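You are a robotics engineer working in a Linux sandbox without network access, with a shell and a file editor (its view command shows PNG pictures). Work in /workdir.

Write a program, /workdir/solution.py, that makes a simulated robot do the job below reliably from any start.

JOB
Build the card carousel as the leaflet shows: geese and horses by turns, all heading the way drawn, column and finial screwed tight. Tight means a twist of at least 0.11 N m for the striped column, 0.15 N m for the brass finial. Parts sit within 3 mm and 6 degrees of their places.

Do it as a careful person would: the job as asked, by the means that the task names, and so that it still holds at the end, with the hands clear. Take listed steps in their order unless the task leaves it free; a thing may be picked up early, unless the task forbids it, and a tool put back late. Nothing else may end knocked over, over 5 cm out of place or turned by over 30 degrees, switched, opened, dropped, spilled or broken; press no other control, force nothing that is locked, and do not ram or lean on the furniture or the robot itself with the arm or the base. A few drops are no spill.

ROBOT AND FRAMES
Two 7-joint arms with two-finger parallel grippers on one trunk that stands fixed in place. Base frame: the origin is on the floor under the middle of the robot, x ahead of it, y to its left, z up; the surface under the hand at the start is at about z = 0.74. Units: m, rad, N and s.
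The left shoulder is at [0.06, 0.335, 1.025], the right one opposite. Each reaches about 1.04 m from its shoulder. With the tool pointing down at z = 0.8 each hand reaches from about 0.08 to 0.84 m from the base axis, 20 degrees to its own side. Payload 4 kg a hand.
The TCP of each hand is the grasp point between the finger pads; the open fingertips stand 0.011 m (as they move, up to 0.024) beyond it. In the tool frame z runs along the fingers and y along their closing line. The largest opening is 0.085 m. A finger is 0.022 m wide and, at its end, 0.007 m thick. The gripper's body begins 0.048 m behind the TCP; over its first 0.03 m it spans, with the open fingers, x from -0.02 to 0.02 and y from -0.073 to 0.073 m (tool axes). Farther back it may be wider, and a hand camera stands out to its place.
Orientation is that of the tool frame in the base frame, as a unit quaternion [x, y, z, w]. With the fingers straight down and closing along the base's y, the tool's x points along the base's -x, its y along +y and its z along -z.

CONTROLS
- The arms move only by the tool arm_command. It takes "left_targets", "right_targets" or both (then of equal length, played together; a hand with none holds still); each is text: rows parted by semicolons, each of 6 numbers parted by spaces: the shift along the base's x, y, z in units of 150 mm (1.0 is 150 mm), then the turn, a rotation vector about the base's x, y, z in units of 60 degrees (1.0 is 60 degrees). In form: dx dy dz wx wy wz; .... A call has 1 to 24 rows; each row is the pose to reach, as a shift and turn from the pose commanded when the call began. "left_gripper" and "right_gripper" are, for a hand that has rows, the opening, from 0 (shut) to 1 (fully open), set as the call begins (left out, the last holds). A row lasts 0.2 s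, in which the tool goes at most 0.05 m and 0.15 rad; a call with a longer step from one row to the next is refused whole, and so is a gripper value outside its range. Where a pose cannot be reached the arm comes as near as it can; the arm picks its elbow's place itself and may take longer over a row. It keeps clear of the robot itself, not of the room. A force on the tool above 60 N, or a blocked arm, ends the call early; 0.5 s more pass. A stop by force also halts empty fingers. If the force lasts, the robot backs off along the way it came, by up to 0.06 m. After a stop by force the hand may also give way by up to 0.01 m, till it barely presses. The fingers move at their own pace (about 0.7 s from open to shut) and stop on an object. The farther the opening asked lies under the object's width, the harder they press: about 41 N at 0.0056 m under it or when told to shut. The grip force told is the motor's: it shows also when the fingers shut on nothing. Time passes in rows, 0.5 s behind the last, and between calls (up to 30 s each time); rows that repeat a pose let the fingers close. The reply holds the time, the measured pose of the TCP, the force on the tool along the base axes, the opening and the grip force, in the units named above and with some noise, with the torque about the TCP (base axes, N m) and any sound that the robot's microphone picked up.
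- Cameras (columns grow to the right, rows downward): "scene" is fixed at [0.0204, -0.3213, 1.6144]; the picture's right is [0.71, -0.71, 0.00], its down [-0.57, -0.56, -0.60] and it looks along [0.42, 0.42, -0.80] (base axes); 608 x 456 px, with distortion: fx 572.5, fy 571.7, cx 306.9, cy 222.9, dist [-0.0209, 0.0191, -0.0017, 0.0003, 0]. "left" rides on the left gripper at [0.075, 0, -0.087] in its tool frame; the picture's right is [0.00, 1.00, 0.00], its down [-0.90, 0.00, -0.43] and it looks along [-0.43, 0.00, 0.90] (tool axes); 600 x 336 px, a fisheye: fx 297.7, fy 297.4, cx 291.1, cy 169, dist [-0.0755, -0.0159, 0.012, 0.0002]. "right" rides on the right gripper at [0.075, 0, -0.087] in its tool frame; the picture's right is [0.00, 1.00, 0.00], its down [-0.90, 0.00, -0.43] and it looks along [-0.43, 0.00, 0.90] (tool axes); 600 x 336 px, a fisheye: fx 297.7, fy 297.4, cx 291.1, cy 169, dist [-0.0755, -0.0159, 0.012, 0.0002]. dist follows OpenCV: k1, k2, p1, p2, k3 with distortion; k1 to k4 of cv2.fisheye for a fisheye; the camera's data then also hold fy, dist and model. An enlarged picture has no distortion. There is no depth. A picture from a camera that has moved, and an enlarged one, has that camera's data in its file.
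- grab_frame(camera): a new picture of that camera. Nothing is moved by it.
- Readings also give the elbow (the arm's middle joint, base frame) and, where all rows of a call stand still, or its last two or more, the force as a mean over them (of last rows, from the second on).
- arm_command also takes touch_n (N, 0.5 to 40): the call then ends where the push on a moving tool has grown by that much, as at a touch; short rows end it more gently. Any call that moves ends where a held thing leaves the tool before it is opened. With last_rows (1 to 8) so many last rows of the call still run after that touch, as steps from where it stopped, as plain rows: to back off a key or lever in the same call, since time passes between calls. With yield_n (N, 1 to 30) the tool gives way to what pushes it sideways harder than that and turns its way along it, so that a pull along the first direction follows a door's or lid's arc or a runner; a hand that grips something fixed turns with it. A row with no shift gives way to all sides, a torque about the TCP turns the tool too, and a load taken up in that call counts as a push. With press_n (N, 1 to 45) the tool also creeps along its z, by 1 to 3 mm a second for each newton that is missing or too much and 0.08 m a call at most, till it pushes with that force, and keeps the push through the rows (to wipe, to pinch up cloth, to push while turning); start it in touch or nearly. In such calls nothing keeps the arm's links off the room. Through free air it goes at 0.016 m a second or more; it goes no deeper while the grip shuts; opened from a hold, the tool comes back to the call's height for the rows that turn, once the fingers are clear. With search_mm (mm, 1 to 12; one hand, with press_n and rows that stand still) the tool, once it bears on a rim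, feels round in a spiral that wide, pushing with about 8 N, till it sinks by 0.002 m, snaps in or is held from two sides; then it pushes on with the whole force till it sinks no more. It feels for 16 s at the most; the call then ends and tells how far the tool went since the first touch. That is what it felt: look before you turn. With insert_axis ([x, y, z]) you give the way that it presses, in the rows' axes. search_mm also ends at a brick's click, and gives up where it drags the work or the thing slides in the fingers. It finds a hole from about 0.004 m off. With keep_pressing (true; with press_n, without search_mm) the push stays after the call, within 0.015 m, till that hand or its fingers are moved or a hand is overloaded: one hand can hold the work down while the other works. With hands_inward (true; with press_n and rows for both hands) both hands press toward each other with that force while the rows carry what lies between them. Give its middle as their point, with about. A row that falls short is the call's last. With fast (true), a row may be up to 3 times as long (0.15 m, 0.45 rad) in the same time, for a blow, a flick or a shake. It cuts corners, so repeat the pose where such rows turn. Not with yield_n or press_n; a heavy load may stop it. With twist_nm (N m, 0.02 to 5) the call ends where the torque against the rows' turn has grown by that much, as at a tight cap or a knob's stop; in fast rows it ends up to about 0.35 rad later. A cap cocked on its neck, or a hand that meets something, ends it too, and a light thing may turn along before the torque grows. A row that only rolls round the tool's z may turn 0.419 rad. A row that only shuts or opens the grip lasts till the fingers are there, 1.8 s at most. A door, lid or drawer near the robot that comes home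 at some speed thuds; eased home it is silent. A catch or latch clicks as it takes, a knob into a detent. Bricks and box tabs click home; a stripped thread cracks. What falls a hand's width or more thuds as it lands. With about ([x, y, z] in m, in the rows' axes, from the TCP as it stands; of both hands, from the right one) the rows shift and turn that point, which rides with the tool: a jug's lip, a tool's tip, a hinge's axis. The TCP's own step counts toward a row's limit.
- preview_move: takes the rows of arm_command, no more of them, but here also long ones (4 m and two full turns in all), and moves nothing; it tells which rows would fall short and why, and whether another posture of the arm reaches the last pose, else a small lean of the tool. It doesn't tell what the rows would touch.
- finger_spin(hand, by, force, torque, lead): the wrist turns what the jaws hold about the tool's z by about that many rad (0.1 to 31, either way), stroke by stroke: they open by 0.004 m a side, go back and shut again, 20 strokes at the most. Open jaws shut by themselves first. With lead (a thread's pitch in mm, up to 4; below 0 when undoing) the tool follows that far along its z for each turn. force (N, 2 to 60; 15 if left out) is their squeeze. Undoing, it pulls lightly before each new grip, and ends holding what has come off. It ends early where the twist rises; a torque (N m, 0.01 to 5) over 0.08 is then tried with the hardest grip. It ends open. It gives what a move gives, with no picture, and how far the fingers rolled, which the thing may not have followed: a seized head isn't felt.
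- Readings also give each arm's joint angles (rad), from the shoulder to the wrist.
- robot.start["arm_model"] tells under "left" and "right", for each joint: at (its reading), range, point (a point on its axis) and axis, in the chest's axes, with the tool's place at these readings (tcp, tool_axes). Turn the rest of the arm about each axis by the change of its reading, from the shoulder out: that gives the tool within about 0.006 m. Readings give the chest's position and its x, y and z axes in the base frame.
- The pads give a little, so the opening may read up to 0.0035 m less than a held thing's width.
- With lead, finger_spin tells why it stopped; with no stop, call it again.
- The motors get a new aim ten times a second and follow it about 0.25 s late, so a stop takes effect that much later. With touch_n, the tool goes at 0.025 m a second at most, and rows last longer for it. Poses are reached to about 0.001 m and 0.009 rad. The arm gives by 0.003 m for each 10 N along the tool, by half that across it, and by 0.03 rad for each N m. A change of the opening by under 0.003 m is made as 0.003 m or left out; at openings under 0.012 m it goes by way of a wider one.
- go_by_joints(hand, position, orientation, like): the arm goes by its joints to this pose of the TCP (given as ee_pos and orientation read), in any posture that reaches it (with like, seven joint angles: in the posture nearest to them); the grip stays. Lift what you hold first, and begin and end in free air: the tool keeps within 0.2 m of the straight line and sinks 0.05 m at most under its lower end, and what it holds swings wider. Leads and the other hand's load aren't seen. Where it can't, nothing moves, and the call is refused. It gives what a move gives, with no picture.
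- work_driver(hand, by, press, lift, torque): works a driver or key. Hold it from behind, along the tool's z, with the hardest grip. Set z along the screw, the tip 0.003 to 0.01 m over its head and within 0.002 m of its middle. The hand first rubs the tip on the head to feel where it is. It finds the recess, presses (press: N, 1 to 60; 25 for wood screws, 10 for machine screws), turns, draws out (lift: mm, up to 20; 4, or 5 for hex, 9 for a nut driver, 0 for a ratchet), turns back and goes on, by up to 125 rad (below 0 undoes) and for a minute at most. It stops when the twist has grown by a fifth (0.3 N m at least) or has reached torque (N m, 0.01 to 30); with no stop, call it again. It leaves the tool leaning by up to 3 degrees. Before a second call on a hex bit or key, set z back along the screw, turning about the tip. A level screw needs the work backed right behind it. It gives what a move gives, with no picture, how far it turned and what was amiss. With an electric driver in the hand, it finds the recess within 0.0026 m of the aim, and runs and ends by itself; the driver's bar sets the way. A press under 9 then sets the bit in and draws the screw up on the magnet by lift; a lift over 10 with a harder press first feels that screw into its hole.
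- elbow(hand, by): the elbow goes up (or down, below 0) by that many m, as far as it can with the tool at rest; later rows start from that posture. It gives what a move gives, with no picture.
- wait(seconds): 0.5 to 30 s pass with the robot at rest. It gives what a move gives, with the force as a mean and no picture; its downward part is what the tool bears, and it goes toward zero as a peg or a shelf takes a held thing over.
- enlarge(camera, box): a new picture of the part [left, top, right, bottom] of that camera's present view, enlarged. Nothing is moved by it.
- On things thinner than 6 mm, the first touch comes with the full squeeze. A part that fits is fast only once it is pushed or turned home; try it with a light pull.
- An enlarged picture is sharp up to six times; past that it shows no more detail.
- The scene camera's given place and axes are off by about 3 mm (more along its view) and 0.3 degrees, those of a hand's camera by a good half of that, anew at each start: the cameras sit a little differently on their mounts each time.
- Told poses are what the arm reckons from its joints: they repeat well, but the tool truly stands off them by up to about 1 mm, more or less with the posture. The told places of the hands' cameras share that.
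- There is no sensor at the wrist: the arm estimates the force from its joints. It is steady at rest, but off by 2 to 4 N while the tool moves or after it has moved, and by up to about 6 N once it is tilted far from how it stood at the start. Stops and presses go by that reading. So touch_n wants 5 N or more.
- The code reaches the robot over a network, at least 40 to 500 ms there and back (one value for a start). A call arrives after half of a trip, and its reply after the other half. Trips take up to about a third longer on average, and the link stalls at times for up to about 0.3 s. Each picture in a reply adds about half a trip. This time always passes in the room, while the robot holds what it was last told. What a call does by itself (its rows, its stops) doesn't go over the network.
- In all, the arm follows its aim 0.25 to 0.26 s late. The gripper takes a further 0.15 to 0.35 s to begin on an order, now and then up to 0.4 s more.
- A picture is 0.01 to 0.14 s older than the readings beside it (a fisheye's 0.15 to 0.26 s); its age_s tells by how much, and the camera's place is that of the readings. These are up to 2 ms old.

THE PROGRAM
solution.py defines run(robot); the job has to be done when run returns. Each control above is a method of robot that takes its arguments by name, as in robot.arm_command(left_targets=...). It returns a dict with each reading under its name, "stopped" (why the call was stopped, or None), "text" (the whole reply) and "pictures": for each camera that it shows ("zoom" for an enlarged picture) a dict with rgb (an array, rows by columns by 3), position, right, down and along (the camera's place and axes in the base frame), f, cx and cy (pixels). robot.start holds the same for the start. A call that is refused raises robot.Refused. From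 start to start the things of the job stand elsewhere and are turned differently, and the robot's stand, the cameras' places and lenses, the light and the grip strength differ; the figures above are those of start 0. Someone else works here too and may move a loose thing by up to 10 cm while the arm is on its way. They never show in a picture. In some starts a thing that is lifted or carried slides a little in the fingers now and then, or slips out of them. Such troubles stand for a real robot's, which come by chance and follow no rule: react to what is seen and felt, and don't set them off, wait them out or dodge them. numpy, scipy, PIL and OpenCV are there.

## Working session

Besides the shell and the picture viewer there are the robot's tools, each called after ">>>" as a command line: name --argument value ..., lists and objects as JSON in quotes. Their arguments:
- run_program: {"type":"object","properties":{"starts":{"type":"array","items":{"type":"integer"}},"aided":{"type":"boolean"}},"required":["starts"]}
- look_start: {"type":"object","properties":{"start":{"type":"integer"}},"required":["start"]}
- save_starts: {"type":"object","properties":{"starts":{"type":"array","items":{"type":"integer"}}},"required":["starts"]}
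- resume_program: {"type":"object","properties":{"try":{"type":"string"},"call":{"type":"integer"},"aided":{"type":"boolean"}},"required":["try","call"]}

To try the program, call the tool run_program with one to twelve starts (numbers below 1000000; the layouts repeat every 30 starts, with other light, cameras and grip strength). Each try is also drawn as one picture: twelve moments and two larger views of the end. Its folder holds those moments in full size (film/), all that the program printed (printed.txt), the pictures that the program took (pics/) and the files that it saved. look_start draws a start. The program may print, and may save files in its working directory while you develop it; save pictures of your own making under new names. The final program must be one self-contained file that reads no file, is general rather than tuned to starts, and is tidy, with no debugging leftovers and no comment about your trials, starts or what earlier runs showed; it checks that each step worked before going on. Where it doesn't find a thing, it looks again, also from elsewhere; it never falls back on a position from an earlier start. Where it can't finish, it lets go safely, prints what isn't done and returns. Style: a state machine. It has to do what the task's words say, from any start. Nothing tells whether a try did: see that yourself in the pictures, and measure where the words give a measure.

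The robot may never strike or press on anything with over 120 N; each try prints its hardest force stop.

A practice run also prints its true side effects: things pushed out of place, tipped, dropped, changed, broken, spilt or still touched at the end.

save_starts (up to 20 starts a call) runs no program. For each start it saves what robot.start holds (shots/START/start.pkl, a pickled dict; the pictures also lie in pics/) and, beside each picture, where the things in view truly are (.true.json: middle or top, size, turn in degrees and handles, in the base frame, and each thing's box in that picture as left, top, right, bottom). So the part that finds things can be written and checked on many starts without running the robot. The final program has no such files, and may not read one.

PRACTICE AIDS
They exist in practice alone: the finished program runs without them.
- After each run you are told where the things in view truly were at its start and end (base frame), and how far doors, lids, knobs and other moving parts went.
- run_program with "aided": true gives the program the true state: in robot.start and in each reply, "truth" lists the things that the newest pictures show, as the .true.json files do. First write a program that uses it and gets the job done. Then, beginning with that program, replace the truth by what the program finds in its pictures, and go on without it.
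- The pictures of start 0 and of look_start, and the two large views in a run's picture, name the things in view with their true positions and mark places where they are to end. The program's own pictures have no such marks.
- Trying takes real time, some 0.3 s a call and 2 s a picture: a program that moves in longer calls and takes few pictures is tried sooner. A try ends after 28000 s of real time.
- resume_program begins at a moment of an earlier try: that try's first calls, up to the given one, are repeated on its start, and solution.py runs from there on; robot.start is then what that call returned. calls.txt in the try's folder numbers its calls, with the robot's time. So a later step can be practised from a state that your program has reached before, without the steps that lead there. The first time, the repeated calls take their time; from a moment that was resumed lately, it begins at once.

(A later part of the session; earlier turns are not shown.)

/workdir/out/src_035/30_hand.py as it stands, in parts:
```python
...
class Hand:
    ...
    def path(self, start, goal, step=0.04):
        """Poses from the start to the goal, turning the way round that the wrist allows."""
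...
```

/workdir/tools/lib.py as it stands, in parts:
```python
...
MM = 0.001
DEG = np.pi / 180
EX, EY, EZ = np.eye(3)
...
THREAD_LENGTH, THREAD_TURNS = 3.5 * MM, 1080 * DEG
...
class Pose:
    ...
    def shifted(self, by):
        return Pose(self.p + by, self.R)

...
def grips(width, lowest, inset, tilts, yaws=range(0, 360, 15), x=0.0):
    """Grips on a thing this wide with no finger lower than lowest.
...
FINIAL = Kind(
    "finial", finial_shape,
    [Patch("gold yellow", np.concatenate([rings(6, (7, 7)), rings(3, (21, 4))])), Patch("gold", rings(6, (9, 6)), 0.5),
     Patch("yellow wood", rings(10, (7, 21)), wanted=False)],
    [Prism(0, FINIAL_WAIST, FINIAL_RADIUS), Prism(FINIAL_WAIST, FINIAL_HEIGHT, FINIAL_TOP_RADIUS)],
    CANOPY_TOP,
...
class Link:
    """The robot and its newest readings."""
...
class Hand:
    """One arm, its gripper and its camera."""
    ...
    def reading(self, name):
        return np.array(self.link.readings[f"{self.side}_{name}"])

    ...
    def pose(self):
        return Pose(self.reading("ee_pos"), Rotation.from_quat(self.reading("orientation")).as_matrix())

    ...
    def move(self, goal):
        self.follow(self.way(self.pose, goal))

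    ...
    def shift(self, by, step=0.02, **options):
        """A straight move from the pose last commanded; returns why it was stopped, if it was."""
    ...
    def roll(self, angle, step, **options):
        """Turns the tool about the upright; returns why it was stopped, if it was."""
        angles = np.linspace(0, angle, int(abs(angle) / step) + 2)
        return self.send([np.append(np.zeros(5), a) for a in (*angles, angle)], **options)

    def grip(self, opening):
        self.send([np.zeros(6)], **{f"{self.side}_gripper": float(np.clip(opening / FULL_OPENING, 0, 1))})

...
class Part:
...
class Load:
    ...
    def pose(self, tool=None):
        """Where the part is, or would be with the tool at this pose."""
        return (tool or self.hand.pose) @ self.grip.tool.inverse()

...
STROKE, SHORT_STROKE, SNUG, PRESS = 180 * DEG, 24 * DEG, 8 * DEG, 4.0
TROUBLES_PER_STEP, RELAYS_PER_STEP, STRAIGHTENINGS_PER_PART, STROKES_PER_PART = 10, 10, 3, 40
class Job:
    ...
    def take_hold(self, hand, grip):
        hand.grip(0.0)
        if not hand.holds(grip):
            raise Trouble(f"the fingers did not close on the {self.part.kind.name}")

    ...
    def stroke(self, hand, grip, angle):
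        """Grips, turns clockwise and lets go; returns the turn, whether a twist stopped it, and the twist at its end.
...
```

>>> resume_program --try "051_start99" --call 900 --aided true

```text
start 99: the program ran to its end; ended at 1686 s after 3 calls; force stops 0; side effects: none; picture: runs/053_start99/film.png
truly, at the start (base frame, m): carousel base middle [0.469, 0.021, 0.78], turned -88.0 degrees; plastic washer middle [0.3, 0.15, 0.759], turned -88.0 degrees; carousel deck middle [0.325, 0.271, 0.762], turned -88.0 degrees; carousel goose middle [0.45, -0.135, 0.801], turned -88.0 degrees; carousel horse middle [0.453, -0.21, 0.801], turned -88.0 degrees; carousel goose middle [0.535, -0.282, 0.801], turned -88.0 degrees; carousel horse middle [0.53, -0.133, 0.801], turned -88.0 degrees; carousel goose middle [0.533, -0.207, 0.801], turned -88.0 degrees; carousel horse middle [0.455, -0.285, 0.801], turned -88.0 degrees; striped canopy middle [0.487, 0.286, 0.773], turned -88.0 degrees; pennant flag middle [0.344, -0.237, 0.777], turned -88.0 degrees; striped column middle [0.597, 0.062, 0.755], turned -30.0 degrees; brass finial middle [0.28, -0.157, 0.762], turned -167.0 degrees; carousel project board middle [0.414, 0.019, 0.751], turned -88.0 degrees; tree layer middle [0.526, -0.565, 0.799], turned -90.0 degrees; scalloped mount middle [0.574, -0.565, 0.799], turned -90.0 degrees
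truly, at the end (base frame, m): carousel base middle [0.47, 0.022, 0.78], turned -102.0 degrees; carousel deck middle [0.471, 0.022, 0.786], turned -64.0 degrees; carousel goose middle [0.426, 0.001, 0.824], turned -64.0 degrees; carousel horse middle [0.526, -0.034, 0.791], turned -171.0 degrees; carousel goose middle [0.511, -0.005, 0.824], turned 56.0 degrees; carousel horse middle [0.517, 0.044, 0.824], turned 114.0 degrees; carousel goose middle [0.475, 0.074, 0.824], turned 176.0 degrees; carousel horse middle [0.428, 0.051, 0.824], turned -124.0 degrees; striped canopy middle [0.469, 0.022, 0.896], turned 108.0 degrees; pennant flag middle [0.344, -0.237, 0.777], turned -88.0 degrees; striped column middle [0.47, 0.022, 0.865], turned -159.0 degrees; brass finial middle [0.47, 0.022, 0.933], turned -2.0 degrees; carousel project board middle [0.414, 0.019, 0.751], turned -88.0 degrees; tree layer middle [0.526, -0.565, 0.799], turned -90.0 degrees; battery light bar middle [0.479, -0.565, 0.757], turned -90.0 degrees; carousel leaflet middle [0.739, 0.03, 0.873], turned -88.0 degrees
('l deck', [0.471, 0.022, 0.786], -64.0, 0)
(' goose', [0.426, 0.001, 0.824], -64.0, 4)
(' horse', [0.526, -0.034, 0.791], -171.0, 142)
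(' goose', [0.511, -0.005, 0.824], 56.0, 4)
(' horse', [0.517, 0.044, 0.824], 114.0, 0)
(' goose', [0.475, 0.074, 0.824], 176.0, 0)
(' horse', [0.428, 0.051, 0.824], -124.0, 0)
('canopy', [0.469, 0.022, 0.896], 108.0, 0)
('finial', [0.47, 0.022, 0.933], -2.0, 0)
```

```bash
cd /workdir && cat tools/xs.py | head -40; cat > solution.py <<'EOF'
import sys; sys.path.insert(0,'/workdir/tools')
from lib import *
np.set_printoptions(precision=2,suppress=True,linewidth=220)
def run(robot):
    link=Link(robot); call0=link.call; f=open('log.txt','w'); n=[815]
    def call(c,**a):
        r=call0(c,**a); n[0]+=1
        T=r.get('truth') or []
        print(n[0],'%.1f'%r['t'],{k:v for k,v in a.items() if 'targets' not in k},np.array(r['left_ee_pos'])*1000,np.array(r['left_ft_force']),np.array(r['left_ft_torque']),'w%.1f g%.0f'%(r['left_width']*1000,r['left_grasp_force']),(r['stopped'] or '')[:30],' '.join('%s%d/%d/%d'%(t['name'].split()[-1][:2],t['centre'][2]*1000+.5,t['yaw'],t['tilt']) for t in T if t['name'].split()[-1] in('horse','goose','canopy','finial','deck','base')),file=f,flush=True)
        return r
    link.call=call
    hand=Hand.__new__(Hand); hand.link=link; hand.side='left'; hand.sense=1; hand.astray=False
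    j=Job.__new__(Job); j.part=Part(FINIAL); part=j.part; kind=FINIAL; grip=FINIAL.grips[0]
    start,signs=hand.pose,deque([0],maxlen=4)
    for _ in range(STROKES_PER_PART):
        ahead = THREAD_TURNS - SHORT_STROKE / 2 - part.turned
        turned, stopped, twist = j.stroke(hand, grip, np.clip(ahead, SHORT_STROKE, STROKE))
        part.turned += turned
        signs.append(stopped + (twist > kind.twist + 0.02) + (twist > 2 * kind.twist))
        print('   turned',part.turned/DEG,twist,signs,file=f)
        if min(signs) >= 2 or (sum(signs) >= 3 and part.turned > THREAD_TURNS + kind.overrun):
            j.take_hold(hand, grip); hand.roll(-SNUG, 0.04); hand.grip(grip.opening); hand.shift(.05*EZ,.012); return
        hand.roll(turned, 0.4); hand.move(start)
EOF
```

```text
import sys,os; sys.path.insert(0,'/workdir/tools')
import devhook
from lib import *
def setup(j):
    for p in j.room.parts:
        if p.kind in FIGURES: p.checked=True
    j.reviewed=True
    devhook.G['stop']=lambda j: sum(j.troubles.values())>7 or (j.state is State.SCREW and j.part.kind is FINIAL and experiment(j))
class Gauge:
    def __init__(s,j,hand): s.j,s.h,s.last,s.tot=j,hand,None,np.zeros(4)
    def show(s,tag,stopped=None):
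        r=s.j.link.readings; T={t['name'].split()[-1]:t['yaw'] for t in r.get('truth') or []}
        now=np.array([T.get(k,np.nan) for k in('finial','base','canopy','column')])
        if s.last is not None:
            d=np.nan_to_num(s.last-now); d=(d+100)%360-100; s.tot+=d
        s.last=now
        print('%-6s rel %5.0f base %4.0f can %4.0f col %3.0f Tz %5.2f Txy %5.2f %5.2f F %4.1f %4.1f %4.1f z %.1f g %.0f %s'%(tag,s.tot[0]-s.tot[1],s.tot[1],s.tot[2]-s.tot[1],s.tot[3]-s.tot[1],s.h.reading('ft_torque')[2],*s.h.reading('ft_torque')[:2],*s.h.reading('ft_force'),s.h.pose.p[2]*1000,s.h.reading('grasp_force'),'STOP' if stopped else ''),[l for l in r['text'].split('\n') if 'heard' in l] or '')
def begin(j):
    part=j.part; _,hand,_,grip=j.planner.turning([part],-STROKE-SNUG); j.reach_for(hand,part,grip); start=part.pose@grip.tool
    g=Gauge(j,hand); hand.look(part.middle,.09); g.show('start')
    return part,hand,grip,start,g
def experiment(j):
    part,hand,grip,start,g=begin(j)
    def back():
        hand.grip(grip.opening); g.show('open'); hand.roll((start.yaw-hand.pose.yaw+.3)%(2*np.pi)-.3,.4); hand.move(start)
    for k in range(6):
        hand.grip(0); a=(180 if k<5 else 140)*DEG; hand.roll(-a,.16,press_n=4); g.show('run'); back()
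    for press,n in ((0,12),(2,8),(0,4),(4,8),(0,4)):
        hand.grip(0); g.show('shut')
        for k in range(n):
            hand.roll(-10*DEG,.05,**({'press_n':press} if press else {})); g.show('p%d'%press)
        back()
    hand.roll(-90*DEG,.4); hand.grip(0); g.show('shut')
    for k in range(8):
        hand.roll(6*DEG,.05,press_n=4); g.show('undo')
    back(); j.clear_of(hand,part)
    return True
```

>>> resume_program --try "051_start99" --call 815 --aided true

```text
start 99: the program ran to its end; ended at 1647 s after 65 calls; force stops 0; side effects: none; picture: runs/054_start99/film.png
truly, at the start (base frame, m): carousel base middle [0.469, 0.021, 0.78], turned -88.0 degrees; plastic washer middle [0.3, 0.15, 0.759], turned -88.0 degrees; carousel deck middle [0.325, 0.271, 0.762], turned -88.0 degrees; carousel goose middle [0.45, -0.135, 0.801], turned -88.0 degrees; carousel horse middle [0.453, -0.21, 0.801], turned -88.0 degrees; carousel goose middle [0.535, -0.282, 0.801], turned -88.0 degrees; carousel horse middle [0.53, -0.133, 0.801], turned -88.0 degrees; carousel goose middle [0.533, -0.207, 0.801], turned -88.0 degrees; carousel horse middle [0.455, -0.285, 0.801], turned -88.0 degrees; striped canopy middle [0.487, 0.286, 0.773], turned -88.0 degrees; pennant flag middle [0.344, -0.237, 0.777], turned -88.0 degrees; striped column middle [0.597, 0.062, 0.755], turned -30.0 degrees; brass finial middle [0.28, -0.157, 0.762], turned -167.0 degrees; carousel project board middle [0.414, 0.019, 0.751], turned -88.0 degrees; tree layer middle [0.526, -0.565, 0.799], turned -90.0 degrees; scalloped mount middle [0.574, -0.565, 0.799], turned -90.0 degrees
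truly, at the end (base frame, m): carousel base middle [0.468, 0.02, 0.78], turned -103.0 degrees; carousel deck middle [0.469, 0.02, 0.786], turned -66.0 degrees; carousel goose middle [0.424, 0.001, 0.824], turned -66.0 degrees; carousel horse middle [0.5, -0.031, 0.806], turned -4.0 degrees; carousel horse middle [0.516, 0.041, 0.824], turned 115.0 degrees; carousel goose middle [0.475, 0.075, 0.824], turned 174.0 degrees; carousel horse middle [0.427, 0.051, 0.824], turned -126.0 degrees; striped canopy middle [0.468, 0.02, 0.896], turned 107.0 degrees; pennant flag middle [0.344, -0.237, 0.777], turned -88.0 degrees; striped column middle [0.468, 0.02, 0.865], turned -160.0 degrees; brass finial middle [0.468, 0.02, 0.933], turned 13.0 degrees; carousel project board middle [0.414, 0.019, 0.751], turned -88.0 degrees; tree layer middle [0.526, -0.565, 0.799], turned -90.0 degrees; battery light bar middle [0.479, -0.565, 0.757], turned -90.0 degrees; carousel leaflet middle [0.739, 0.03, 0.873], turned -88.0 degrees; scalloped mount middle [0.574, -0.565, 0.799], turned -90.0 degrees
```

```bash
cd /workdir && cut -c1-260 runs/054_start99/log.txt | sed "s/{'left_gripper': /G/; s/{'press_n': 4.0, 'twist_nm': /PT/; s/{'press_n': 4.0}/P/" | tail -75
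```

```text
818 1490.8 G0.4235294117647059} [469.8  22.8 947.4] [-1.8 -0.1 -1. ] [ 0.05 -0.21 -0.1 ] w36.3 g0  ba780/-101/0 de786/-68/0 go824/-68/0 ho824/-8/0 go824/53/0 ho824/112/0 go824/172/0 ho824/-129/0 ca896/110/0 fi937/-75/0
   turned 180.1574291016901 0.03 deque([0, np.False_], maxlen=4)
819 1494.7 {} [470.   22.2 947.2] [ 0.5  1.3 -0.6] [-0.14  0.21 -0.16] w36.3 g0  ba780/-101/0 de786/-68/0 go824/-68/0 ho824/-8/0 go824/53/0 ho824/112/0 go824/172/0 ho824/-129/0 ca896/110/0 fi937/-75/0
820 1496.2 {} [470.2  22.3 950.6] [ 0.3  0.7 -1.9] [-0.04  0.14 -0.19] w36.3 g0  ba780/-101/0 de786/-68/0 go824/-68/0 ho824/-8/0 go824/53/0 ho824/112/0 go824/172/0 ho824/-129/0 ca896/110/0 fi937/-75/0
821 1497.8 G0.0} [470.1  22.4 950.3] [-0.3  1.  -1.7] [-0.04  0.09 -0.2 ] w23.9 g23  ba780/-101/0 de786/-68/0 go824/-68/0 ho824/-8/0 go824/53/0 ho824/112/0 go824/172/0 ho824/-129/0 ca896/110/0 fi937/-75/0
822 1504.3 PT0.35} [470.   22.3 949.6] [0.6 0.4 2.3] [ 0.26  0.47 -0.15] w23.9 g23  ba780/-101/0 de786/-68/0 go824/-68/0 ho824/-8/0 go824/53/0 ho824/112/0 go824/172/0 ho824/-129/0 ca896/110/0 fi936/105/0
823 1506.2 G0.4235294117647059} [469.9  22.3 949.6] [ 2.3 -0.6 -2.5] [ 0.19  0.38 -0.17] w36.3 g0  ba780/-101/0 de786/-68/0 go824/-68/0 ho824/-8/0 go824/53/0 ho824/112/0 go824/172/0 ho824/-129/0 ca896/110/0 fi936/105/0
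   turned 359.90190424909315 0.020000000000000018 deque([0, np.False_, np.False_], maxlen=4)
824 1510.6 {} [469.4  22.5 945.8] [ 1.  1. -2.] [ 0.    0.23 -0.13] w36.3 g0  ba780/-101/0 de786/-68/0 go824/-68/0 ho824/-8/0 go824/53/0 ho824/112/0 go824/172/0 ho824/-129/0 ca896/110/0 fi936/105/0
825 1512.0 {} [469.4  22.7 949.9] [ 0.1  1.  -2.5] [-0.02  0.15 -0.22] w36.3 g0  ba780/-101/0 de786/-68/0 go824/-68/0 ho824/-8/0 go824/53/0 ho824/112/0 go824/172/0 ho824/-129/0 ca896/110/0 fi936/105/0
826 1513.5 G0.0} [469.9  22.4 949.6] [ 2.2 -0.3 -2.4] [ 0.06  0.34 -0.23] w23.9 g23  ba780/-101/0 de786/-68/0 go824/-68/0 ho824/-8/0 go824/53/0 ho824/112/0 go824/172/0 ho824/-129/0 ca896/110/0 fi936/105/0
827 1520.5 PT0.35} [470.2  22.4 949.1] [1.1 0.1 3.1] [ 0.23  0.25 -0.17] w23.9 g23  ba780/-101/0 de786/-68/0 go824/-68/0 ho824/-8/0 go824/53/0 ho824/112/0 go824/172/0 ho824/-129/0 ca896/110/0 fi935/-75/0
828 1522.1 G0.4235294117647059} [469.8  22.4 946.3] [-0.4  0.9 -0.8] [-0.06 -0.05 -0.12] w36.3 g0  ba780/-101/0 de786/-68/0 go824/-68/0 ho824/-8/0 go824/53/0 ho824/112/0 go824/172/0 ho824/-129/0 ca896/110/0 fi935/-75/0
   turned 540.157145037093 -0.05000000000000002 deque([0, np.False_, np.False_, np.False_], maxlen=4)
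829 1526.4 {} [469.9  22.7 946.5] [ 1.9 -0.8 -0.9] [ 0.22  0.36 -0.21] w36.3 g0  ba780/-101/0 de786/-68/0 go824/-68/0 ho824/-8/0 go824/53/0 ho824/112/0 go824/172/0 ho824/-129/0 ca896/110/0 fi935/-75/0
830 1527.8 {} [470.4  21.8 950.2] [ 1.   0.4 -0.8] [ 0.06  0.23 -0.19] w36.3 g0  ba780/-101/0 de786/-68/0 go824/-68/0 ho824/-8/0 go824/53/0 ho824/112/0 go824/172/0 ho824/-129/0 ca896/110/0 fi935/-75/0
831 1529.5 G0.0} [470.2  21.9 950.1] [ 0.3  0.8 -0.6] [ 0.04  0.17 -0.21] w23.9 g22  ba780/-101/0 de786/-68/0 go824/-68/0 ho824/-8/0 go824/53/0 ho824/112/0 go824/172/0 ho824/-129/0 ca896/110/0 fi935/-75/0
832 1536.0 PT0.35} [470.1  22.4 949.3] [-0.5  0.3  3.9] [ 0.26  0.06 -0.11] w23.9 g22  ba780/-101/0 de786/-68/0 go824/-68/0 ho824/-8/0 go824/53/0 ho824/112/0 go824/172/0 ho824/-129/0 ca896/110/0 fi935/105/0
833 1538.0 G0.4235294117647059} [470.2  22.4 949.3] [-0.9 -0.7 -0.8] [ 0.22 -0.02 -0.14] w36.3 g0  ba780/-101/0 de786/-68/0 go824/-68/0 ho824/-8/0 go824/53/0 ho824/112/0 go824/172/0 ho824/-129/0 ca896/110/0 fi935/105/0
   turned 720.2163049449335 0.030000000000000013 deque([np.False_, np.False_, np.False_, np.False_], maxlen=4)
834 1542.2 {} [469.8  22.2 945.6] [0.6 0.6 0.2] [ 0.03  0.08 -0.14] w36.3 g0  ba780/-101/0 de786/-68/0 go824/-68/0 ho824/-8/0 go824/53/0 ho824/112/0 go824/172/0 ho824/-129/0 ca896/110/0 fi935/105/0
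835 1543.6 {} [469.3  21.8 950.3] [ 1.1 -1.2  0.6] [ 0.21  0.11 -0.22] w36.3 g0  ba780/-101/0 de786/-68/0 go824/-68/0 ho824/-8/0 go824/53/0 ho824/112/0 go824/172/0 ho824/-129/0 ca896/110/0 fi935/105/0
836 1545.3 G0.0} [469.8  22.  950.4] [ 2.8 -2.1  0.9] [ 0.23  0.17 -0.2 ] w23.9 g23  ba781/-101/0 de786/-68/0 go824/-68/0 ho824/-8/0 go824/53/0 ho824/112/0 go824/172/0 ho824/-129/0 ca896/110/0 fi935/105/0
837 1551.3 PT0.35} [470.1  22.4 949.5] [1.4 0.1 6.5] [ 0.2   0.16 -0.15] w23.9 g23  ba780/-101/0 de786/-68/0 go824/-68/0 ho824/-8/0 go824/53/0 ho824/112/0 go824/172/0 ho824/-129/0 ca896/110/0 fi934/-75/0
838 1553.3 G0.4235294117647059} [470.1  22.5 949.4] [ 0.8 -0.9 -0.4] [ 0.14  0.11 -0.16] w36.3 g0  ba780/-101/0 de786/-68/0 go824/-68/0 ho824/-8/0 go824/53/0 ho824/112/0 go824/172/0 ho824/-129/0 ca896/110/0 fi934/-75/0
   turned 900.3147228103768 0.010000000000000009 deque([np.False_, np.False_, np.False_, np.False_], maxlen=4)
839 1557.6 {} [469.5  22.  945.9] [ 0.8 -1.6 -1. ] [ 0.3   0.24 -0.16] w36.3 g0  ba780/-101/0 de786/-68/0 go824/-68/0 ho824/-8/0 go824/53/0 ho824/112/0 go824/172/0 ho824/-129/0 ca896/110/0 fi934/-75/0
840 1559.0 {} [469.5  22.2 950.5] [ 0.6 -0.7 -3.2] [ 0.13  0.19 -0.18] w36.3 g0  ba780/-101/0 de786/-68/0 go824/-68/0 ho824/-8/0 go824/53/0 ho824/112/0 go824/172/0 ho824/-129/0 ca896/110/0 fi934/-75/0
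841 1560.6 G0.0} [469.9  22.  950.3] [ 2.1 -1.3 -3. ] [ 0.08  0.22 -0.18] w23.9 g24  ba781/-101/0 de786/-68/0 go824/-69/0 ho824/-8/0 go824/53/0 ho824/112/0 go824/172/0 ho824/-129/0 ca896/110/0 fi934/-75/0
842 1566.3 PT0.35} [470.1  22.6 949.3] [-1.   2.4  3.5] [-0.23 -0.16 -0.18] w23.9 g23  ba780/-101/0 de786/-68/0 go824/-69/0 ho824/-8/0 go824/53/0 ho824/112/0 go824/172/0 ho824/-129/0 ca896/110/0 fi933/117/0
843 1568.3 G0.4235294117647059} [470.   22.6 949.3] [-1.   1.8 -1.6] [-0.26 -0.21 -0.19] w36.3 g0  ba780/-101/0 de786/-68/0 go824/-69/0 ho824/-8/0 go824/53/0 ho824/112/0 go824/172/0 ho824/-129/0 ca896/110/0 fi933/117/0
   turned 1067.5954892724612 0.010000000000000009 deque([np.False_, np.False_, np.False_, np.False_], maxlen=4)
844 1572.3 {} [470.   21.9 946.2] [ 0.2 -1.  -0.8] [ 0.29  0.09 -0.14] w36.3 g0  ba780/-101/0 de786/-68/0 go824/-69/0 ho824/-8/0 go824/53/0 ho824/112/0 go824/172/0 ho824/-129/0 ca896/110/0 fi933/117/0
845 1573.7 {} [469.7  22.8 950.5] [ 0.5 -1.3 -2.8] [ 0.4   0.11 -0.2 ] w36.3 g0  ba780/-101/0 de786/-68/0 go824/-69/0 ho824/-8/0 go824/53/0 ho824/112/0 go824/172/0 ho824/-129/0 ca896/110/0 fi933/117/0
846 1575.3 G0.0} [470.   22.7 950.4] [ 1.9 -0.5 -3.2] [ 0.31  0.08 -0.19] w23.7 g23  ba781/-101/0 de786/-68/0 go824/-69/0 ho824/-8/0 go824/53/0 ho824/112/0 go824/172/0 ho824/-129/0 ca896/110/0 fi934/117/0
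847 1578.9 PT0.25} [470.2  22.2 949.5] [ 3.8 -2.8  4. ] [ 0.29  0.31 -0.17] w23.7 g22  ba780/-101/0 de786/-68/0 go824/-69/0 ho824/-9/0 go824/53/0 ho824/112/0 go824/172/0 ho824/-129/0 ca896/109/0 fi933/100/0
848 1581.0 G0.4235294117647059} [470.2  22.2 949.3] [ 1.6 -2.  -0.9] [ 0.27  0.32 -0.22] w35.7 g0  ba780/-101/0 de786/-68/0 go824/-69/0 ho824/-9/0 go824/53/0 ho824/112/0 go824/172/0 ho824/-129/0 ca896/109/0 fi933/100/0
   turned 1091.4175553049347 0.04999999999999999 deque([np.False_, np.False_, np.False_, np.False_], maxlen=4)
849 1582.9 {} [469.3  22.2 946.6] [ 1.9 -0.7 -1.4] [ 0.13  0.32 -0.11] w35.7 g0  ba780/-101/0 de786/-68/0 go824/-69/0 ho824/-9/0 go824/53/0 ho824/112/0 go824/172/0 ho824/-129/0 ca896/109/0 fi933/100/0
850 1584.3 {} [470.   22.8 949.7] [ 0.6 -0.2 -2.4] [ 0.02  0.16 -0.18] w35.7 g0  ba780/-101/0 de786/-68/0 go824/-69/0 ho824/-9/0 go824/53/0 ho824/112/0 go824/172/0 ho824/-129/0 ca896/109/0 fi933/100/0
851 1586.1 G0.0} [470.2  22.7 949.7] [ 1.3 -0.7 -2.1] [ 0.03  0.16 -0.19] w23.7 g23  ba780/-101/0 de786/-68/0 go824/-69/0 ho824/-9/0 go824/53/0 ho824/112/0 go824/172/0 ho824/-129/0 ca896/109/0 fi933/100/0
852 1589.3 PT0.25} [470.4  22.5 949.2] [ 0.7 -0.1  4.4] [ 0.14  0.24 -0.18] w23.9 g22  ba780/-101/0 de786/-68/0 go824/-69/0 ho824/-9/0 go824/53/0 ho824/112/0 go824/172/0 ho824/-129/0 ca896/109/0 fi933/77/0
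853 1591.4 G0.4235294117647059} [470.4  22.5 949.3] [ 1.3 -0.7 -0.9] [ 0.09  0.16 -0.2 ] w36.3 g0  ba780/-101/0 de786/-68/0 go824/-69/0 ho824/-9/0 go824/53/0 ho824/112/0 go824/172/0 ho824/-129/0 ca896/109/0 fi933/77/0
   turned 1115.2502372114848 0.020000000000000018 deque([np.False_, np.False_, np.False_, np.False_], maxlen=4)
854 1593.2 {} [469.5  22.9 947.1] [-0.4 -0.5 -3. ] [ 0.   -0.07 -0.22] w36.3 g0  ba780/-101/0 de786/-68/0 go824/-69/0 ho824/-9/0 go824/53/0 ho824/112/0 go824/172/0 ho824/-129/0 ca896/109/0 fi933/77/0
855 1594.6 {} [469.7  22.1 949.6] [-0.4 -0.6 -3.1] [ 0.03 -0.05 -0.26] w36.3 g0  ba780/-101/0 de786/-68/0 go824/-69/0 ho824/-9/0 go824/53/0 ho824/112/0 go824/172/0 ho824/-129/0 ca896/109/0 fi933/77/0
856 1596.2 G0.0} [469.8  21.5 949.4] [ 0.6 -3.2 -2. ] [ 0.19  0.05 -0.22] w23.7 g23  ba781/-102/0 de786/-65/1 go826/-64/5 ho820/0/1 go826/55/8 ho824/116/1 go824/176/8 ho824/-125/5 ca896/110/0 fi934/78/0
857 1599.3 PT0.25} [470.   21.6 948.5] [ 0.7 -1.2 -2.3] [ 0.11  0.07 -0.01] w23.7 g23 stopped in row 7 (left hand):  ba780/-102/0 de786/-64/1 go825/-64/5 ho820/1/4 go825/56/5 ho824/117/1 go823/176/5 ho824/-124/5 ca896/109/0 fi933/76/
858 1601.7 P [470.1  21.6 948.3] [-1.  -0.7  3.1] [ 0.19  0.06 -0.13] w23.7 g23  ba780/-102/0 de786/-65/1 go824/-65/5 ho820/0/12 go825/55/5 ho824/116/1 go823/175/5 ho824/-125/5 ca896/111/0 fi933/67/0
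859 1603.8 G0.4235294117647059} [470.1  21.6 948.5] [-0.2 -0.4 -2.5] [ 0.15  0.02 -0.16] w35.7 g0  ba780/-102/0 de786/-67/0 go824/-67/4 ho819/-2/17 go824/53/4 ho824/114/0 go824/173/5 ho824/-127/0 ca896/111/0 fi933/67/0
   turned 1139.5528947885718 0.03 deque([np.False_, np.False_, np.False_, np.True_], maxlen=4)
860 1605.6 {} [469.6  21.4 945.2] [ 0.9 -0.8 -1.4] [ 0.15  0.15 -0.14] w35.7 g0  ba780/-102/0 de786/-68/0 go824/-68/4 ho819/-2/19 go824/52/4 ho824/113/0 go824/172/4 ho824/-128/0 ca896/111/0 fi933/67/0
861 1607.0 {} [470.   22.9 950. ] [-1.3 -0.4 -1.6] [ 0.03 -0.17 -0.26] w35.7 g0  ba780/-102/0 de786/-68/0 go824/-68/4 ho819/-2/19 go824/52/4 ho824/113/0 go824/172/4 ho824/-128/0 ca896/111/0 fi933/67/0
862 1608.6 G0.0} [470.4  22.6 950.2] [ 0.3 -1.5 -1.6] [ 0.05 -0.17 -0.23] w23.9 g23  ba781/-102/0 de786/-68/0 go824/-68/4 ho818/-4/21 go824/52/4 ho824/113/0 go824/172/4 ho824/-127/0 ca896/111/0 fi934/67/0
863 1612.6 PT0.25} [471.   22.3 949.5] [ 4.3 -3.   4.2] [ 0.26  0.38 -0.1 ] w23.9 g23  ba780/-102/0 de786/-68/0 go824/-68/4 ho817/-4/26 go824/52/4 ho824/113/0 go824/172/4 ho824/-128/0 ca896/111/0 fi933/45/0
864 1614.8 G0.4235294117647059} [471.   22.2 949.7] [ 2.9 -1.8  0.2] [ 0.32  0.44 -0.12] w36.1 g0  ba780/-102/0 de786/-68/0 go824/-68/4 ho816/-4/30 go824/52/4 ho824/113/0 go824/172/4 ho824/-128/0 ca896/111/0 fi933/45/0
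   turned 1163.434932911548 0.01999999999999999 deque([np.False_, np.False_, np.True_, np.False_], maxlen=4)
865 1616.7 {} [470.4  21.8 947.9] [ 0.2 -1.3 -0.9] [ 0.29  0.03 -0.11] w36.1 g0  ba780/-102/0 de786/-68/0 go824/-68/4 ho815/-3/30 go824/52/4 ho824/113/0 go824/172/4 ho824/-128/0 ca896/111/0 fi933/45/0
866 1618.2 {} [469.3  22.6 950.1] [ 0.3 -0.3  0.3] [ 0.15  0.04 -0.12] w36.1 g0  ba780/-102/0 de786/-68/0 go824/-68/4 ho815/-3/30 go824/52/4 ho824/113/0 go824/172/4 ho824/-128/0 ca896/111/0 fi933/45/0
867 1619.8 G0.0} [469.7  22.4 950. ] [ 2.1 -1.4  0.2] [ 0.15  0.06 -0.11] w23.7 g23  ba781/-102/0 de786/-68/0 go824/-68/4 ho816/-3/31 go824/52/4 ho824/113/0 go824/172/4 ho824/-128/1 ca896/111/0 fi934/45/0
868 1622.0 PT0.25} [469.3  21.8 949.5] [ 1.8 -3.5 -1.7] [ 0.56  0.09 -0.21] w23.7 g23 stopped in row 4 (left hand):  ba780/-103/0 de786/-69/0 go824/-69/4 ho814/-5/33 go824/51/4 ho824/112/0 go824/171/4 ho824/-129/0 ca896/108/0 fi933/4
869 1624.2 P [469.6  21.7 949.2] [ 2.1 -1.7  4.6] [ 0.37  0.36 -0.14] w23.7 g23  ba780/-103/0 de786/-69/0 go824/-69/4 ho814/-5/35 go824/51/4 ho824/112/0 go824/171/4 ho824/-129/0 ca896/108/0 fi933/34/0
870 1626.3 G0.4235294117647059} [469.5  21.7 949.3] [ 2.7 -1.6 -1.5] [ 0.33  0.33 -0.16] w36.1 g0  ba780/-103/0 de786/-69/0 go824/-69/4 ho814/-5/36 go824/51/4 ho824/112/0 go824/171/4 ho824/-129/0 ca896/108/0 fi933/34/0
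   turned 1179.028351333343 0.01999999999999999 deque([np.False_, np.True_, np.False_, np.True_], maxlen=4)
871 1627.9 {} [469.  22. 946.] [ 1.6  0.1 -2.5] [ 0.02  0.27 -0.17] w36.1 g0  ba780/-103/0 de786/-69/0 go824/-69/4 ho814/-5/36 go824/51/4 ho824/112/0 go824/171/4 ho824/-129/0 ca896/108/0 fi933/34/0
872 1629.3 {} [470.1  22.3 950.3] [ 0.7 -1.9 -1.7] [ 0.34  0.16 -0.18] w36.1 g0  ba780/-103/0 de786/-69/0 go824/-69/4 ho814/-5/36 go824/51/4 ho824/112/0 go824/171/4 ho824/-129/0 ca896/108/0 fi933/34/0
873 1631.1 G0.0} [469.7  22.3 950.2] [-0.8 -1.4 -2. ] [ 0.38  0.13 -0.21] w23.7 g23  ba781/-103/0 de786/-69/0 go824/-69/4 ho813/-5/37 go824/51/4 ho824/112/0 go824/171/4 ho824/-129/0 ca896/108/0 fi933/34/0
874 1634.3 PT0.25} [470.6  22.  949.4] [ 0.   0.7 -1.1] [-0.08  0.19 -0.15] w23.7 g23 stopped in row 9 (left hand):  ba780/-103/0 de786/-69/0 go824/-69/4 ho812/-5/41 go824/51/4 ho824/112/0 go824/171/4 ho824/-129/0 ca896/108/0 fi933/1
875 1636.5 P [470.9  21.7 948.9] [ 0.9 -1.6  4.8] [0.27 0.31 0.02] w23.7 g23  ba780/-103/0 de786/-69/0 go824/-69/4 ho810/-5/48 go824/51/4 ho824/112/0 go824/171/4 ho824/-129/0 ca896/107/0 fi933/14/0
876 1638.8 G0.4235294117647059} [470.8  21.7 949. ] [ 2.1 -1.8 -1. ] [ 0.24  0.27 -0.09] w36.8 g0  ba780/-103/0 de786/-68/0 go824/-68/4 ho807/-7/55 go824/52/4 ho824/113/0 go824/172/4 ho824/-128/0 ca896/107/0 fi933/14/0
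   turned 1208.879320087528 0.11 deque([np.True_, np.False_, np.True_, np.True_], maxlen=4)
877 1640.5 G0.0} [470.8  21.7 949.2] [ 2.1 -1.7 -0.8] [ 0.21  0.26 -0.09] w23.7 g23  ba780/-103/0 de786/-68/0 go824/-68/4 ho807/-6/57 go824/52/4 ho824/113/0 go824/172/4 ho824/-128/0 ca896/107/0 fi933/14/0
878 1642.7 {} [471.4  21.9 948. ] [ 0.2 -0.6  2.3] [0.02 0.08 0.13] w23.7 g23  ba780/-103/0 de786/-66/0 go824/-66/4 ho806/-5/60 go824/54/4 ho824/114/0 go824/174/4 ho824/-126/0 ca896/107/0 fi933/13/0
879 1644.9 G0.4235294117647059} [471.3  21.8 948.1] [ 0.1  0.2 -2.6] [ 0.03  0.06 -0.07] w36.1 g0  ba780/-103/0 de786/-66/0 go824/-66/4 ho806/-5/60 go824/54/4 ho824/115/0 go824/174/4 ho824/-126/0 ca896/107/0 fi933/13/0
880 1646.9 {} [470.8  22.3 996. ] [ 1.4 -0.2 -0.7] [-0.03  0.11 -0.13] w36.1 g0  ba780/-103/0 de786/-66/0 go824/-66/4 ho806/-4/61 go824/54/4 ho824/115/0 go824/174/4 ho824/-126/0 ca896/107/0 fi933/13/0
```

```bash
cd /workdir; sed -n 1,12p runs/054_start99/log.txt | cut -c1-150 | head -3
```

```text
816 1483.2 {'left_gripper': 0.0} [469.6  22.3 950.2] [ 1.  -0.1 -0.4] [ 0.08  0.24 -0.07] w23.9 g23  ba780/-101/0 de786/-68/0 go824/-68/0 ho824/-8/0 g
817 1489.2 {'press_n': 4.0, 'twist_nm': 0.35} [469.7  22.6 949.5] [-1.4  0.5  3.6] [-0.04  0.08 -0.07] w23.9 g23  ba780/-101/0 de786/-68/0 go824/-68/0
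818 1490.8 {'left_gripper': 0.4235294117647059} [469.8  22.8 947.4] [-1.8 -0.1 -1. ] [ 0.05 -0.21 -0.1 ] w36.3 g0  ba780/-101/0 de786/-68/0 go824/-68/
```

```bash
cd /workdir && cat > tools/xj.py <<'EOF'
import sys,os; sys.path.insert(0,'/workdir/tools')
from lib import *
np.set_printoptions(precision=1,suppress=True,linewidth=220)
class X:
    def __init__(s,robot,side='left'):
        s.link=Link(robot); h=s.h=Hand.__new__(Hand); h.link=s.link; h.side=side; h.sense=1 if side=='left' else -1; h.astray=False
        s.f=open('log.txt','w'); s.start=h.pose; s.grip=FINIAL.grips[0]; s.last=None; s.fy=None; s.tot=0
    def show(s,tag,stop=None):
        r=s.link.readings; T=r.get('truth') or []; by=lambda *n:[t for t in T if t['name'].split()[-1] in n]
        fi,ba,de=by('finial'),by('base'),by('deck')
        if fi and ba:
            y=fi[0]['yaw']-ba[0]['yaw']
            if s.fy is not None: s.tot+=(s.fy-y+100)%360-100
            s.fy=y
        print('%-8s a%4d ba %s de %s fig %s p %s F %s Tz %.2f %s'%(tag,s.tot,ba and '%d/%d/%d'%(ba[0]['centre'][2]*1000+.5,ba[0]['yaw'],ba[0]['tilt']),de and '%d/%d'%(de[0]['yaw'],de[0]['tilt']),''.join('%x'%min(t['tilt'],15) for t in by('goose','horse')),(s.h.pose.p-s.start.p)*1000,s.h.reading('ft_force'),s.h.reading('ft_torque')[2],'STOP' if stop else ''),file=s.f,flush=True)
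    def back(s):
        h=s.h; h.grip(s.grip.opening); s.show('open'); h.roll((s.start.yaw-h.pose.yaw+.3)%(2*np.pi)-.3,.4); h.move(s.start)
    def run_down(s,last=168):
        for k in range(6):
            s.h.grip(0); s.h.roll(-(180 if k<5 else last)*DEG,.16,press_n=4); s.back()
EOF
cat > solution.py <<'EOF'
import sys; sys.path.insert(0,'/workdir/tools')
from xj import *
def run(robot):
    x=X(robot); h=x.h; x.show('start'); x.run_down()
    def grips():
        for d in (0,1,-1,2,-2):
            h.move(x.start.shifted(d*MM*x.start.R[:,1])); h.grip(0); x.show('shut%+d'%d); h.grip(x.grip.opening)
        x.show('open'); h.move(x.start)
    grips()
    h.grip(0); h.roll(-30*DEG,.06); x.show('plain'); x.back(); grips()
    for k in range(3):
        h.grip(0); x.show('shut'); h.roll(-24*DEG,.06,press_n=4); x.show('press'); x.back(); grips()
EOF
```

```text
(no output)
```

>>> resume_program --try "051_start99" --call 815 --aided true

```text
start 99: the program ran to its end; ended at 1737 s after 130 calls; force stops 0; side effects: none; picture: runs/055_start99/film.png
truly, at the start (base frame, m): carousel base middle [0.469, 0.021, 0.78], turned -88.0 degrees; plastic washer middle [0.3, 0.15, 0.759], turned -88.0 degrees; carousel deck middle [0.325, 0.271, 0.762], turned -88.0 degrees; carousel goose middle [0.45, -0.135, 0.801], turned -88.0 degrees; carousel horse middle [0.453, -0.21, 0.801], turned -88.0 degrees; carousel goose middle [0.535, -0.282, 0.801], turned -88.0 degrees; carousel horse middle [0.53, -0.133, 0.801], turned -88.0 degrees; carousel goose middle [0.533, -0.207, 0.801], turned -88.0 degrees; carousel horse middle [0.455, -0.285, 0.801], turned -88.0 degrees; striped canopy middle [0.487, 0.286, 0.773], turned -88.0 degrees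; pennant flag middle [0.344, -0.237, 0.777], turned -88.0 degrees; striped column middle [0.597, 0.062, 0.755], turned -30.0 degrees; brass finial middle [0.28, -0.157, 0.762], turned -167.0 degrees; carousel project board middle [0.414, 0.019, 0.751], turned -88.0 degrees; tree layer middle [0.526, -0.565, 0.799], turned -90.0 degrees; scalloped mount middle [0.574, -0.565, 0.799], turned -90.0 degrees
truly, at the end (base frame, m): carousel base middle [0.47, 0.023, 0.78], turned -101.0 degrees; carousel deck middle [0.47, 0.023, 0.786], turned -68.0 degrees; carousel goose middle [0.421, 0.003, 0.824], turned -68.0 degrees; carousel horse middle [0.463, -0.028, 0.824], turned -8.0 degrees; carousel goose middle [0.51, -0.008, 0.824], turned 52.0 degrees; carousel horse middle [0.521, 0.044, 0.824], turned 112.0 degrees; carousel goose middle [0.477, 0.075, 0.824], turned 172.0 degrees; carousel horse middle [0.429, 0.055, 0.824], turned -128.0 degrees; striped canopy middle [0.469, 0.023, 0.896], turned 109.0 degrees; pennant flag middle [0.344, -0.237, 0.777], turned -88.0 degrees; striped column middle [0.47, 0.023, 0.865], turned -158.0 degrees; brass finial middle [0.47, 0.023, 0.933], turned 33.0 degrees; carousel project board middle [0.414, 0.019, 0.751], turned -88.0 degrees; tree layer middle [0.526, -0.565, 0.799], turned -90.0 degrees; carousel leaflet middle [0.739, 0.03, 0.873], turned -88.0 degrees; battery light bar middle [0.479, -0.565, 0.757], turned -90.0 degrees
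```

```bash
cd /workdir && cat runs/055_start99/log.txt
```

```text
start    a   0 ba 780/-101/0 de -68/0 fig 000000 p [0. 0. 0.] F [ 1.4 -0.4 -0.4] Tz -0.06 
open     a 180 ba 780/-101/0 de -68/0 fig 000000 p [ 0.1  0.7 -2.7] F [-1.5 -0.7 -1.1] Tz -0.07 
open     a 360 ba 780/-101/0 de -68/0 fig 000000 p [-0.1  0.2 -0.9] F [ 0.6 -0.4 -1.7] Tz -0.17 
open     a 540 ba 780/-101/0 de -68/0 fig 000000 p [ 0.7  0.7 -1.1] F [-0.9 -3.   1.1] Tz -0.18 
open     a 719 ba 780/-101/0 de -68/0 fig 000000 p [ 0.1  0.  -0.5] F [-0.1 -0.1 -3.4] Tz -0.12 
open     a 899 ba 780/-101/0 de -68/0 fig 000000 p [ 0.   0.2 -1. ] F [ 0.2 -0.7 -3.1] Tz -0.26 
open     a1067 ba 780/-101/0 de -68/0 fig 000000 p [ 0.3  0.1 -0.6] F [-0.1  0.  -0.2] Tz -0.21 
shut+0   a1067 ba 780/-101/0 de -68/0 fig 000000 p [ 0.1 -0.3 -0.6] F [ 2.5 -0.7 -1.8] Tz -0.13 
shut+1   a1067 ba 781/-101/0 de -68/0 fig 000000 p [ 0.5 -0.7  0.3] F [ 0.9 -1.6 -1.9] Tz -0.24 
shut-1   a1067 ba 781/-101/0 de -68/0 fig 001000 p [-0.7  0.6  0.5] F [ 2.2 -1.7 -0.4] Tz -0.25 
shut+2   a1067 ba 781/-101/0 de -68/0 fig 101000 p [ 1.6 -1.  -0.6] F [-1.1 -1.5 -2.6] Tz -0.15 
shut-2   a1067 ba 781/-101/0 de -68/0 fig 111105 p [-1.2  0.8  0.5] F [ 4.2 -4.1 -1.1] Tz -0.15 
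open     a1067 ba 780/-101/0 de -68/0 fig 100004 p [-1.7  0.9 -0.1] F [ 1.1 -1.4 -2.3] Tz -0.14 
plain    a1085 ba 780/-101/0 de -68/0 fig 000004 p [-0.2  0.  -0.4] F [ 1.2 -1.7 -3.8] Tz 0.07 
open     a1085 ba 780/-101/0 de -68/0 fig 000004 p [-0.2  0.  -0.5] F [ 1.  -1.6 -3.9] Tz -0.11 
shut+0   a1085 ba 780/-101/0 de -68/0 fig 000004 p [0.  0.  0.5] F [ 0.2 -0.1 -1. ] Tz -0.18 
shut+1   a1085 ba 781/-101/0 de -68/0 fig 001001 p [ 1.1 -0.3 -0.4] F [-1.2 -0.7 -1.5] Tz -0.12 
shut-1   a1084 ba 781/-102/0 de -69/0 fig 001000 p [-0.1  0.4 -0.5] F [ 1.8 -2.   0.3] Tz -0.06 
shut+2   a1084 ba 781/-102/0 de -69/0 fig 102401 p [ 1.2 -0.7 -0.3] F [-0.6 -0.9 -1.8] Tz -0.08 
shut-2   a1084 ba 781/-102/0 de -69/0 fig 201405 p [-1.1  0.7  0.2] F [ 1.9 -1.3 -0.9] Tz -0.06 
open     a1084 ba 780/-102/0 de -69/0 fig 101404 p [-1.2  0.8  0.1] F [-0.7  0.  -2. ] Tz -0.06 
shut     a1084 ba 780/-102/0 de -69/0 fig 101404 p [0.  0.  0.2] F [ 1.2 -0.9 -1.2] Tz -0.09 
press    a1106 ba 780/-102/0 de -69/0 fig 100404 p [ 0.   0.2 -0.3] F [-0.9 -0.6  3.9] Tz -0.05 
open     a1106 ba 780/-102/0 de -69/0 fig 101404 p [ 0.   0.2 -0.2] F [ 0.6 -0.8 -1.7] Tz -0.07 
shut+0   a1106 ba 780/-102/0 de -69/0 fig 100404 p [ 0.1 -0.6  0.2] F [-0.8  1.1 -2.7] Tz -0.22 
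shut+1   a1106 ba 781/-102/0 de -69/0 fig 000401 p [ 0.6 -0.2  0.4] F [-0.9  1.9 -2.7] Tz -0.17 
shut-1   a1107 ba 781/-101/0 de -68/0 fig 000400 p [-0.2  0.4 -0.6] F [ 2.5 -0.6 -3.2] Tz -0.10 
shut+2   a1107 ba 781/-101/0 de -68/0 fig 001400 p [ 1.3 -0.4 -0.2] F [-1.   0.5 -1.1] Tz -0.14 
shut-2   a1107 ba 781/-101/1 de -68/1 fig 013415 p [-1.3  0.7  0.4] F [ 3.1 -2.1 -2.4] Tz -0.08 
open     a1107 ba 780/-101/0 de -68/0 fig 001401 p [-1.8  0.7 -0.1] F [ 1.6 -0.5 -2.5] Tz -0.10 
shut     a1107 ba 780/-101/0 de -68/0 fig 000401 p [ 0.1 -0.2 -0.2] F [ 0.8  0.2 -2.6] Tz -0.12 
press    a1131 ba 780/-101/0 de -68/0 fig 000400 p [ 0.   0.  -0.5] F [0.  0.7 2.3] Tz -0.07 
open     a1131 ba 780/-101/0 de -68/0 fig 000400 p [ 0.   0.  -2.3] F [ 0.7 -1.4 -0.5] Tz -0.03 
shut+0   a1131 ba 780/-101/0 de -68/0 fig 000400 p [ 0.2  0.1 -0.3] F [ 1.   0.3 -2. ] Tz -0.01 
shut+1   a1131 ba 781/-101/0 de -68/0 fig 000400 p [ 0.7 -0.3  0.8] F [ 0.2  1.6 -0.9] Tz -0.04 
shut-1   a1131 ba 781/-101/0 de -68/0 fig 000400 p [-0.5  0.  -0.1] F [ 1.  -1.7 -1.3] Tz -0.04 
shut+2   a1131 ba 781/-101/0 de -68/0 fig 000401 p [ 0.9 -1.  -0.2] F [-1.6 -0.9 -0.7] Tz -0.15 
shut-2   a1131 ba 781/-101/0 de -68/0 fig 100404 p [-0.8  0.1  0. ] F [ 2.7 -2.3 -0.1] Tz -0.19 
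open     a1131 ba 780/-101/0 de -68/0 fig 001401 p [-1.2  0.5 -0.3] F [ 2.   0.1 -1.4] Tz -0.14 
shut     a1131 ba 780/-101/0 de -68/0 fig 001401 p [ 0.3 -0.1 -0.2] F [ 1.5 -0.1 -0.8] Tz -0.12 
press    a1153 ba 780/-101/0 de -68/0 fig 000401 p [ 0.2  0.1 -0.5] F [ 0.5 -1.   2.1] Tz 0.00 
open     a1153 ba 780/-101/0 de -68/0 fig 001401 p [ 0.1  0.4 -2.7] F [ 0.8 -2.  -2.4] Tz -0.05 
shut+0   a1153 ba 780/-101/0 de -68/0 fig 000400 p [0.2 0.2 0. ] F [ 0.2  0.3 -1.6] Tz -0.24 
shut+1   a1153 ba 781/-101/0 de -68/0 fig 000400 p [ 0.5 -0.4  0.3] F [-0.6  0.5 -0.9] Tz -0.30 
shut-1   a1153 ba 781/-101/0 de -68/0 fig 000400 p [-0.5  0.  -0.3] F [ 2.  -3.8 -1.6] Tz -0.24 
shut+2   a1152 ba 781/-101/0 de -68/0 fig 100401 p [ 1.3 -0.7  0. ] F [-0.9 -1.1 -1.8] Tz -0.20 
shut-2   a1152 ba 781/-101/0 de -68/0 fig 001400 p [-0.9  0.7  0. ] F [ 2.7 -2.7 -4.1] Tz -0.18 
open     a1152 ba 780/-101/0 de -68/0 fig 000401 p [-1.4  0.8 -0.4] F [ 1.9 -2.  -4.3] Tz -0.18 
```

```bash
cd /workdir && wc -l runs/054_start99/calls.txt && sed -n '853,858p' runs/054_start99/calls.txt; cat > solution.py <<'EOF'
import sys; sys.path.insert(0,'/workdir/tools')
from xj import *
def run(robot):
    x=X(robot); h=x.h; x.show('start')
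    robot.wait(seconds=3)
    for k in range(3):
        h.grip(0); x.show('shut'); print(x.link.readings['text'][-300:],file=x.f) if k==0 else 0; h.grip(x.grip.opening); x.show('open')
EOF
```

```text
880 runs/054_start99/calls.txt
853 1591.4 s arm_command
854 1593.2 s arm_command
855 1594.6 s arm_command
856 1596.2 s arm_command
857 1599.3 s arm_command
858 1601.7 s arm_command
```

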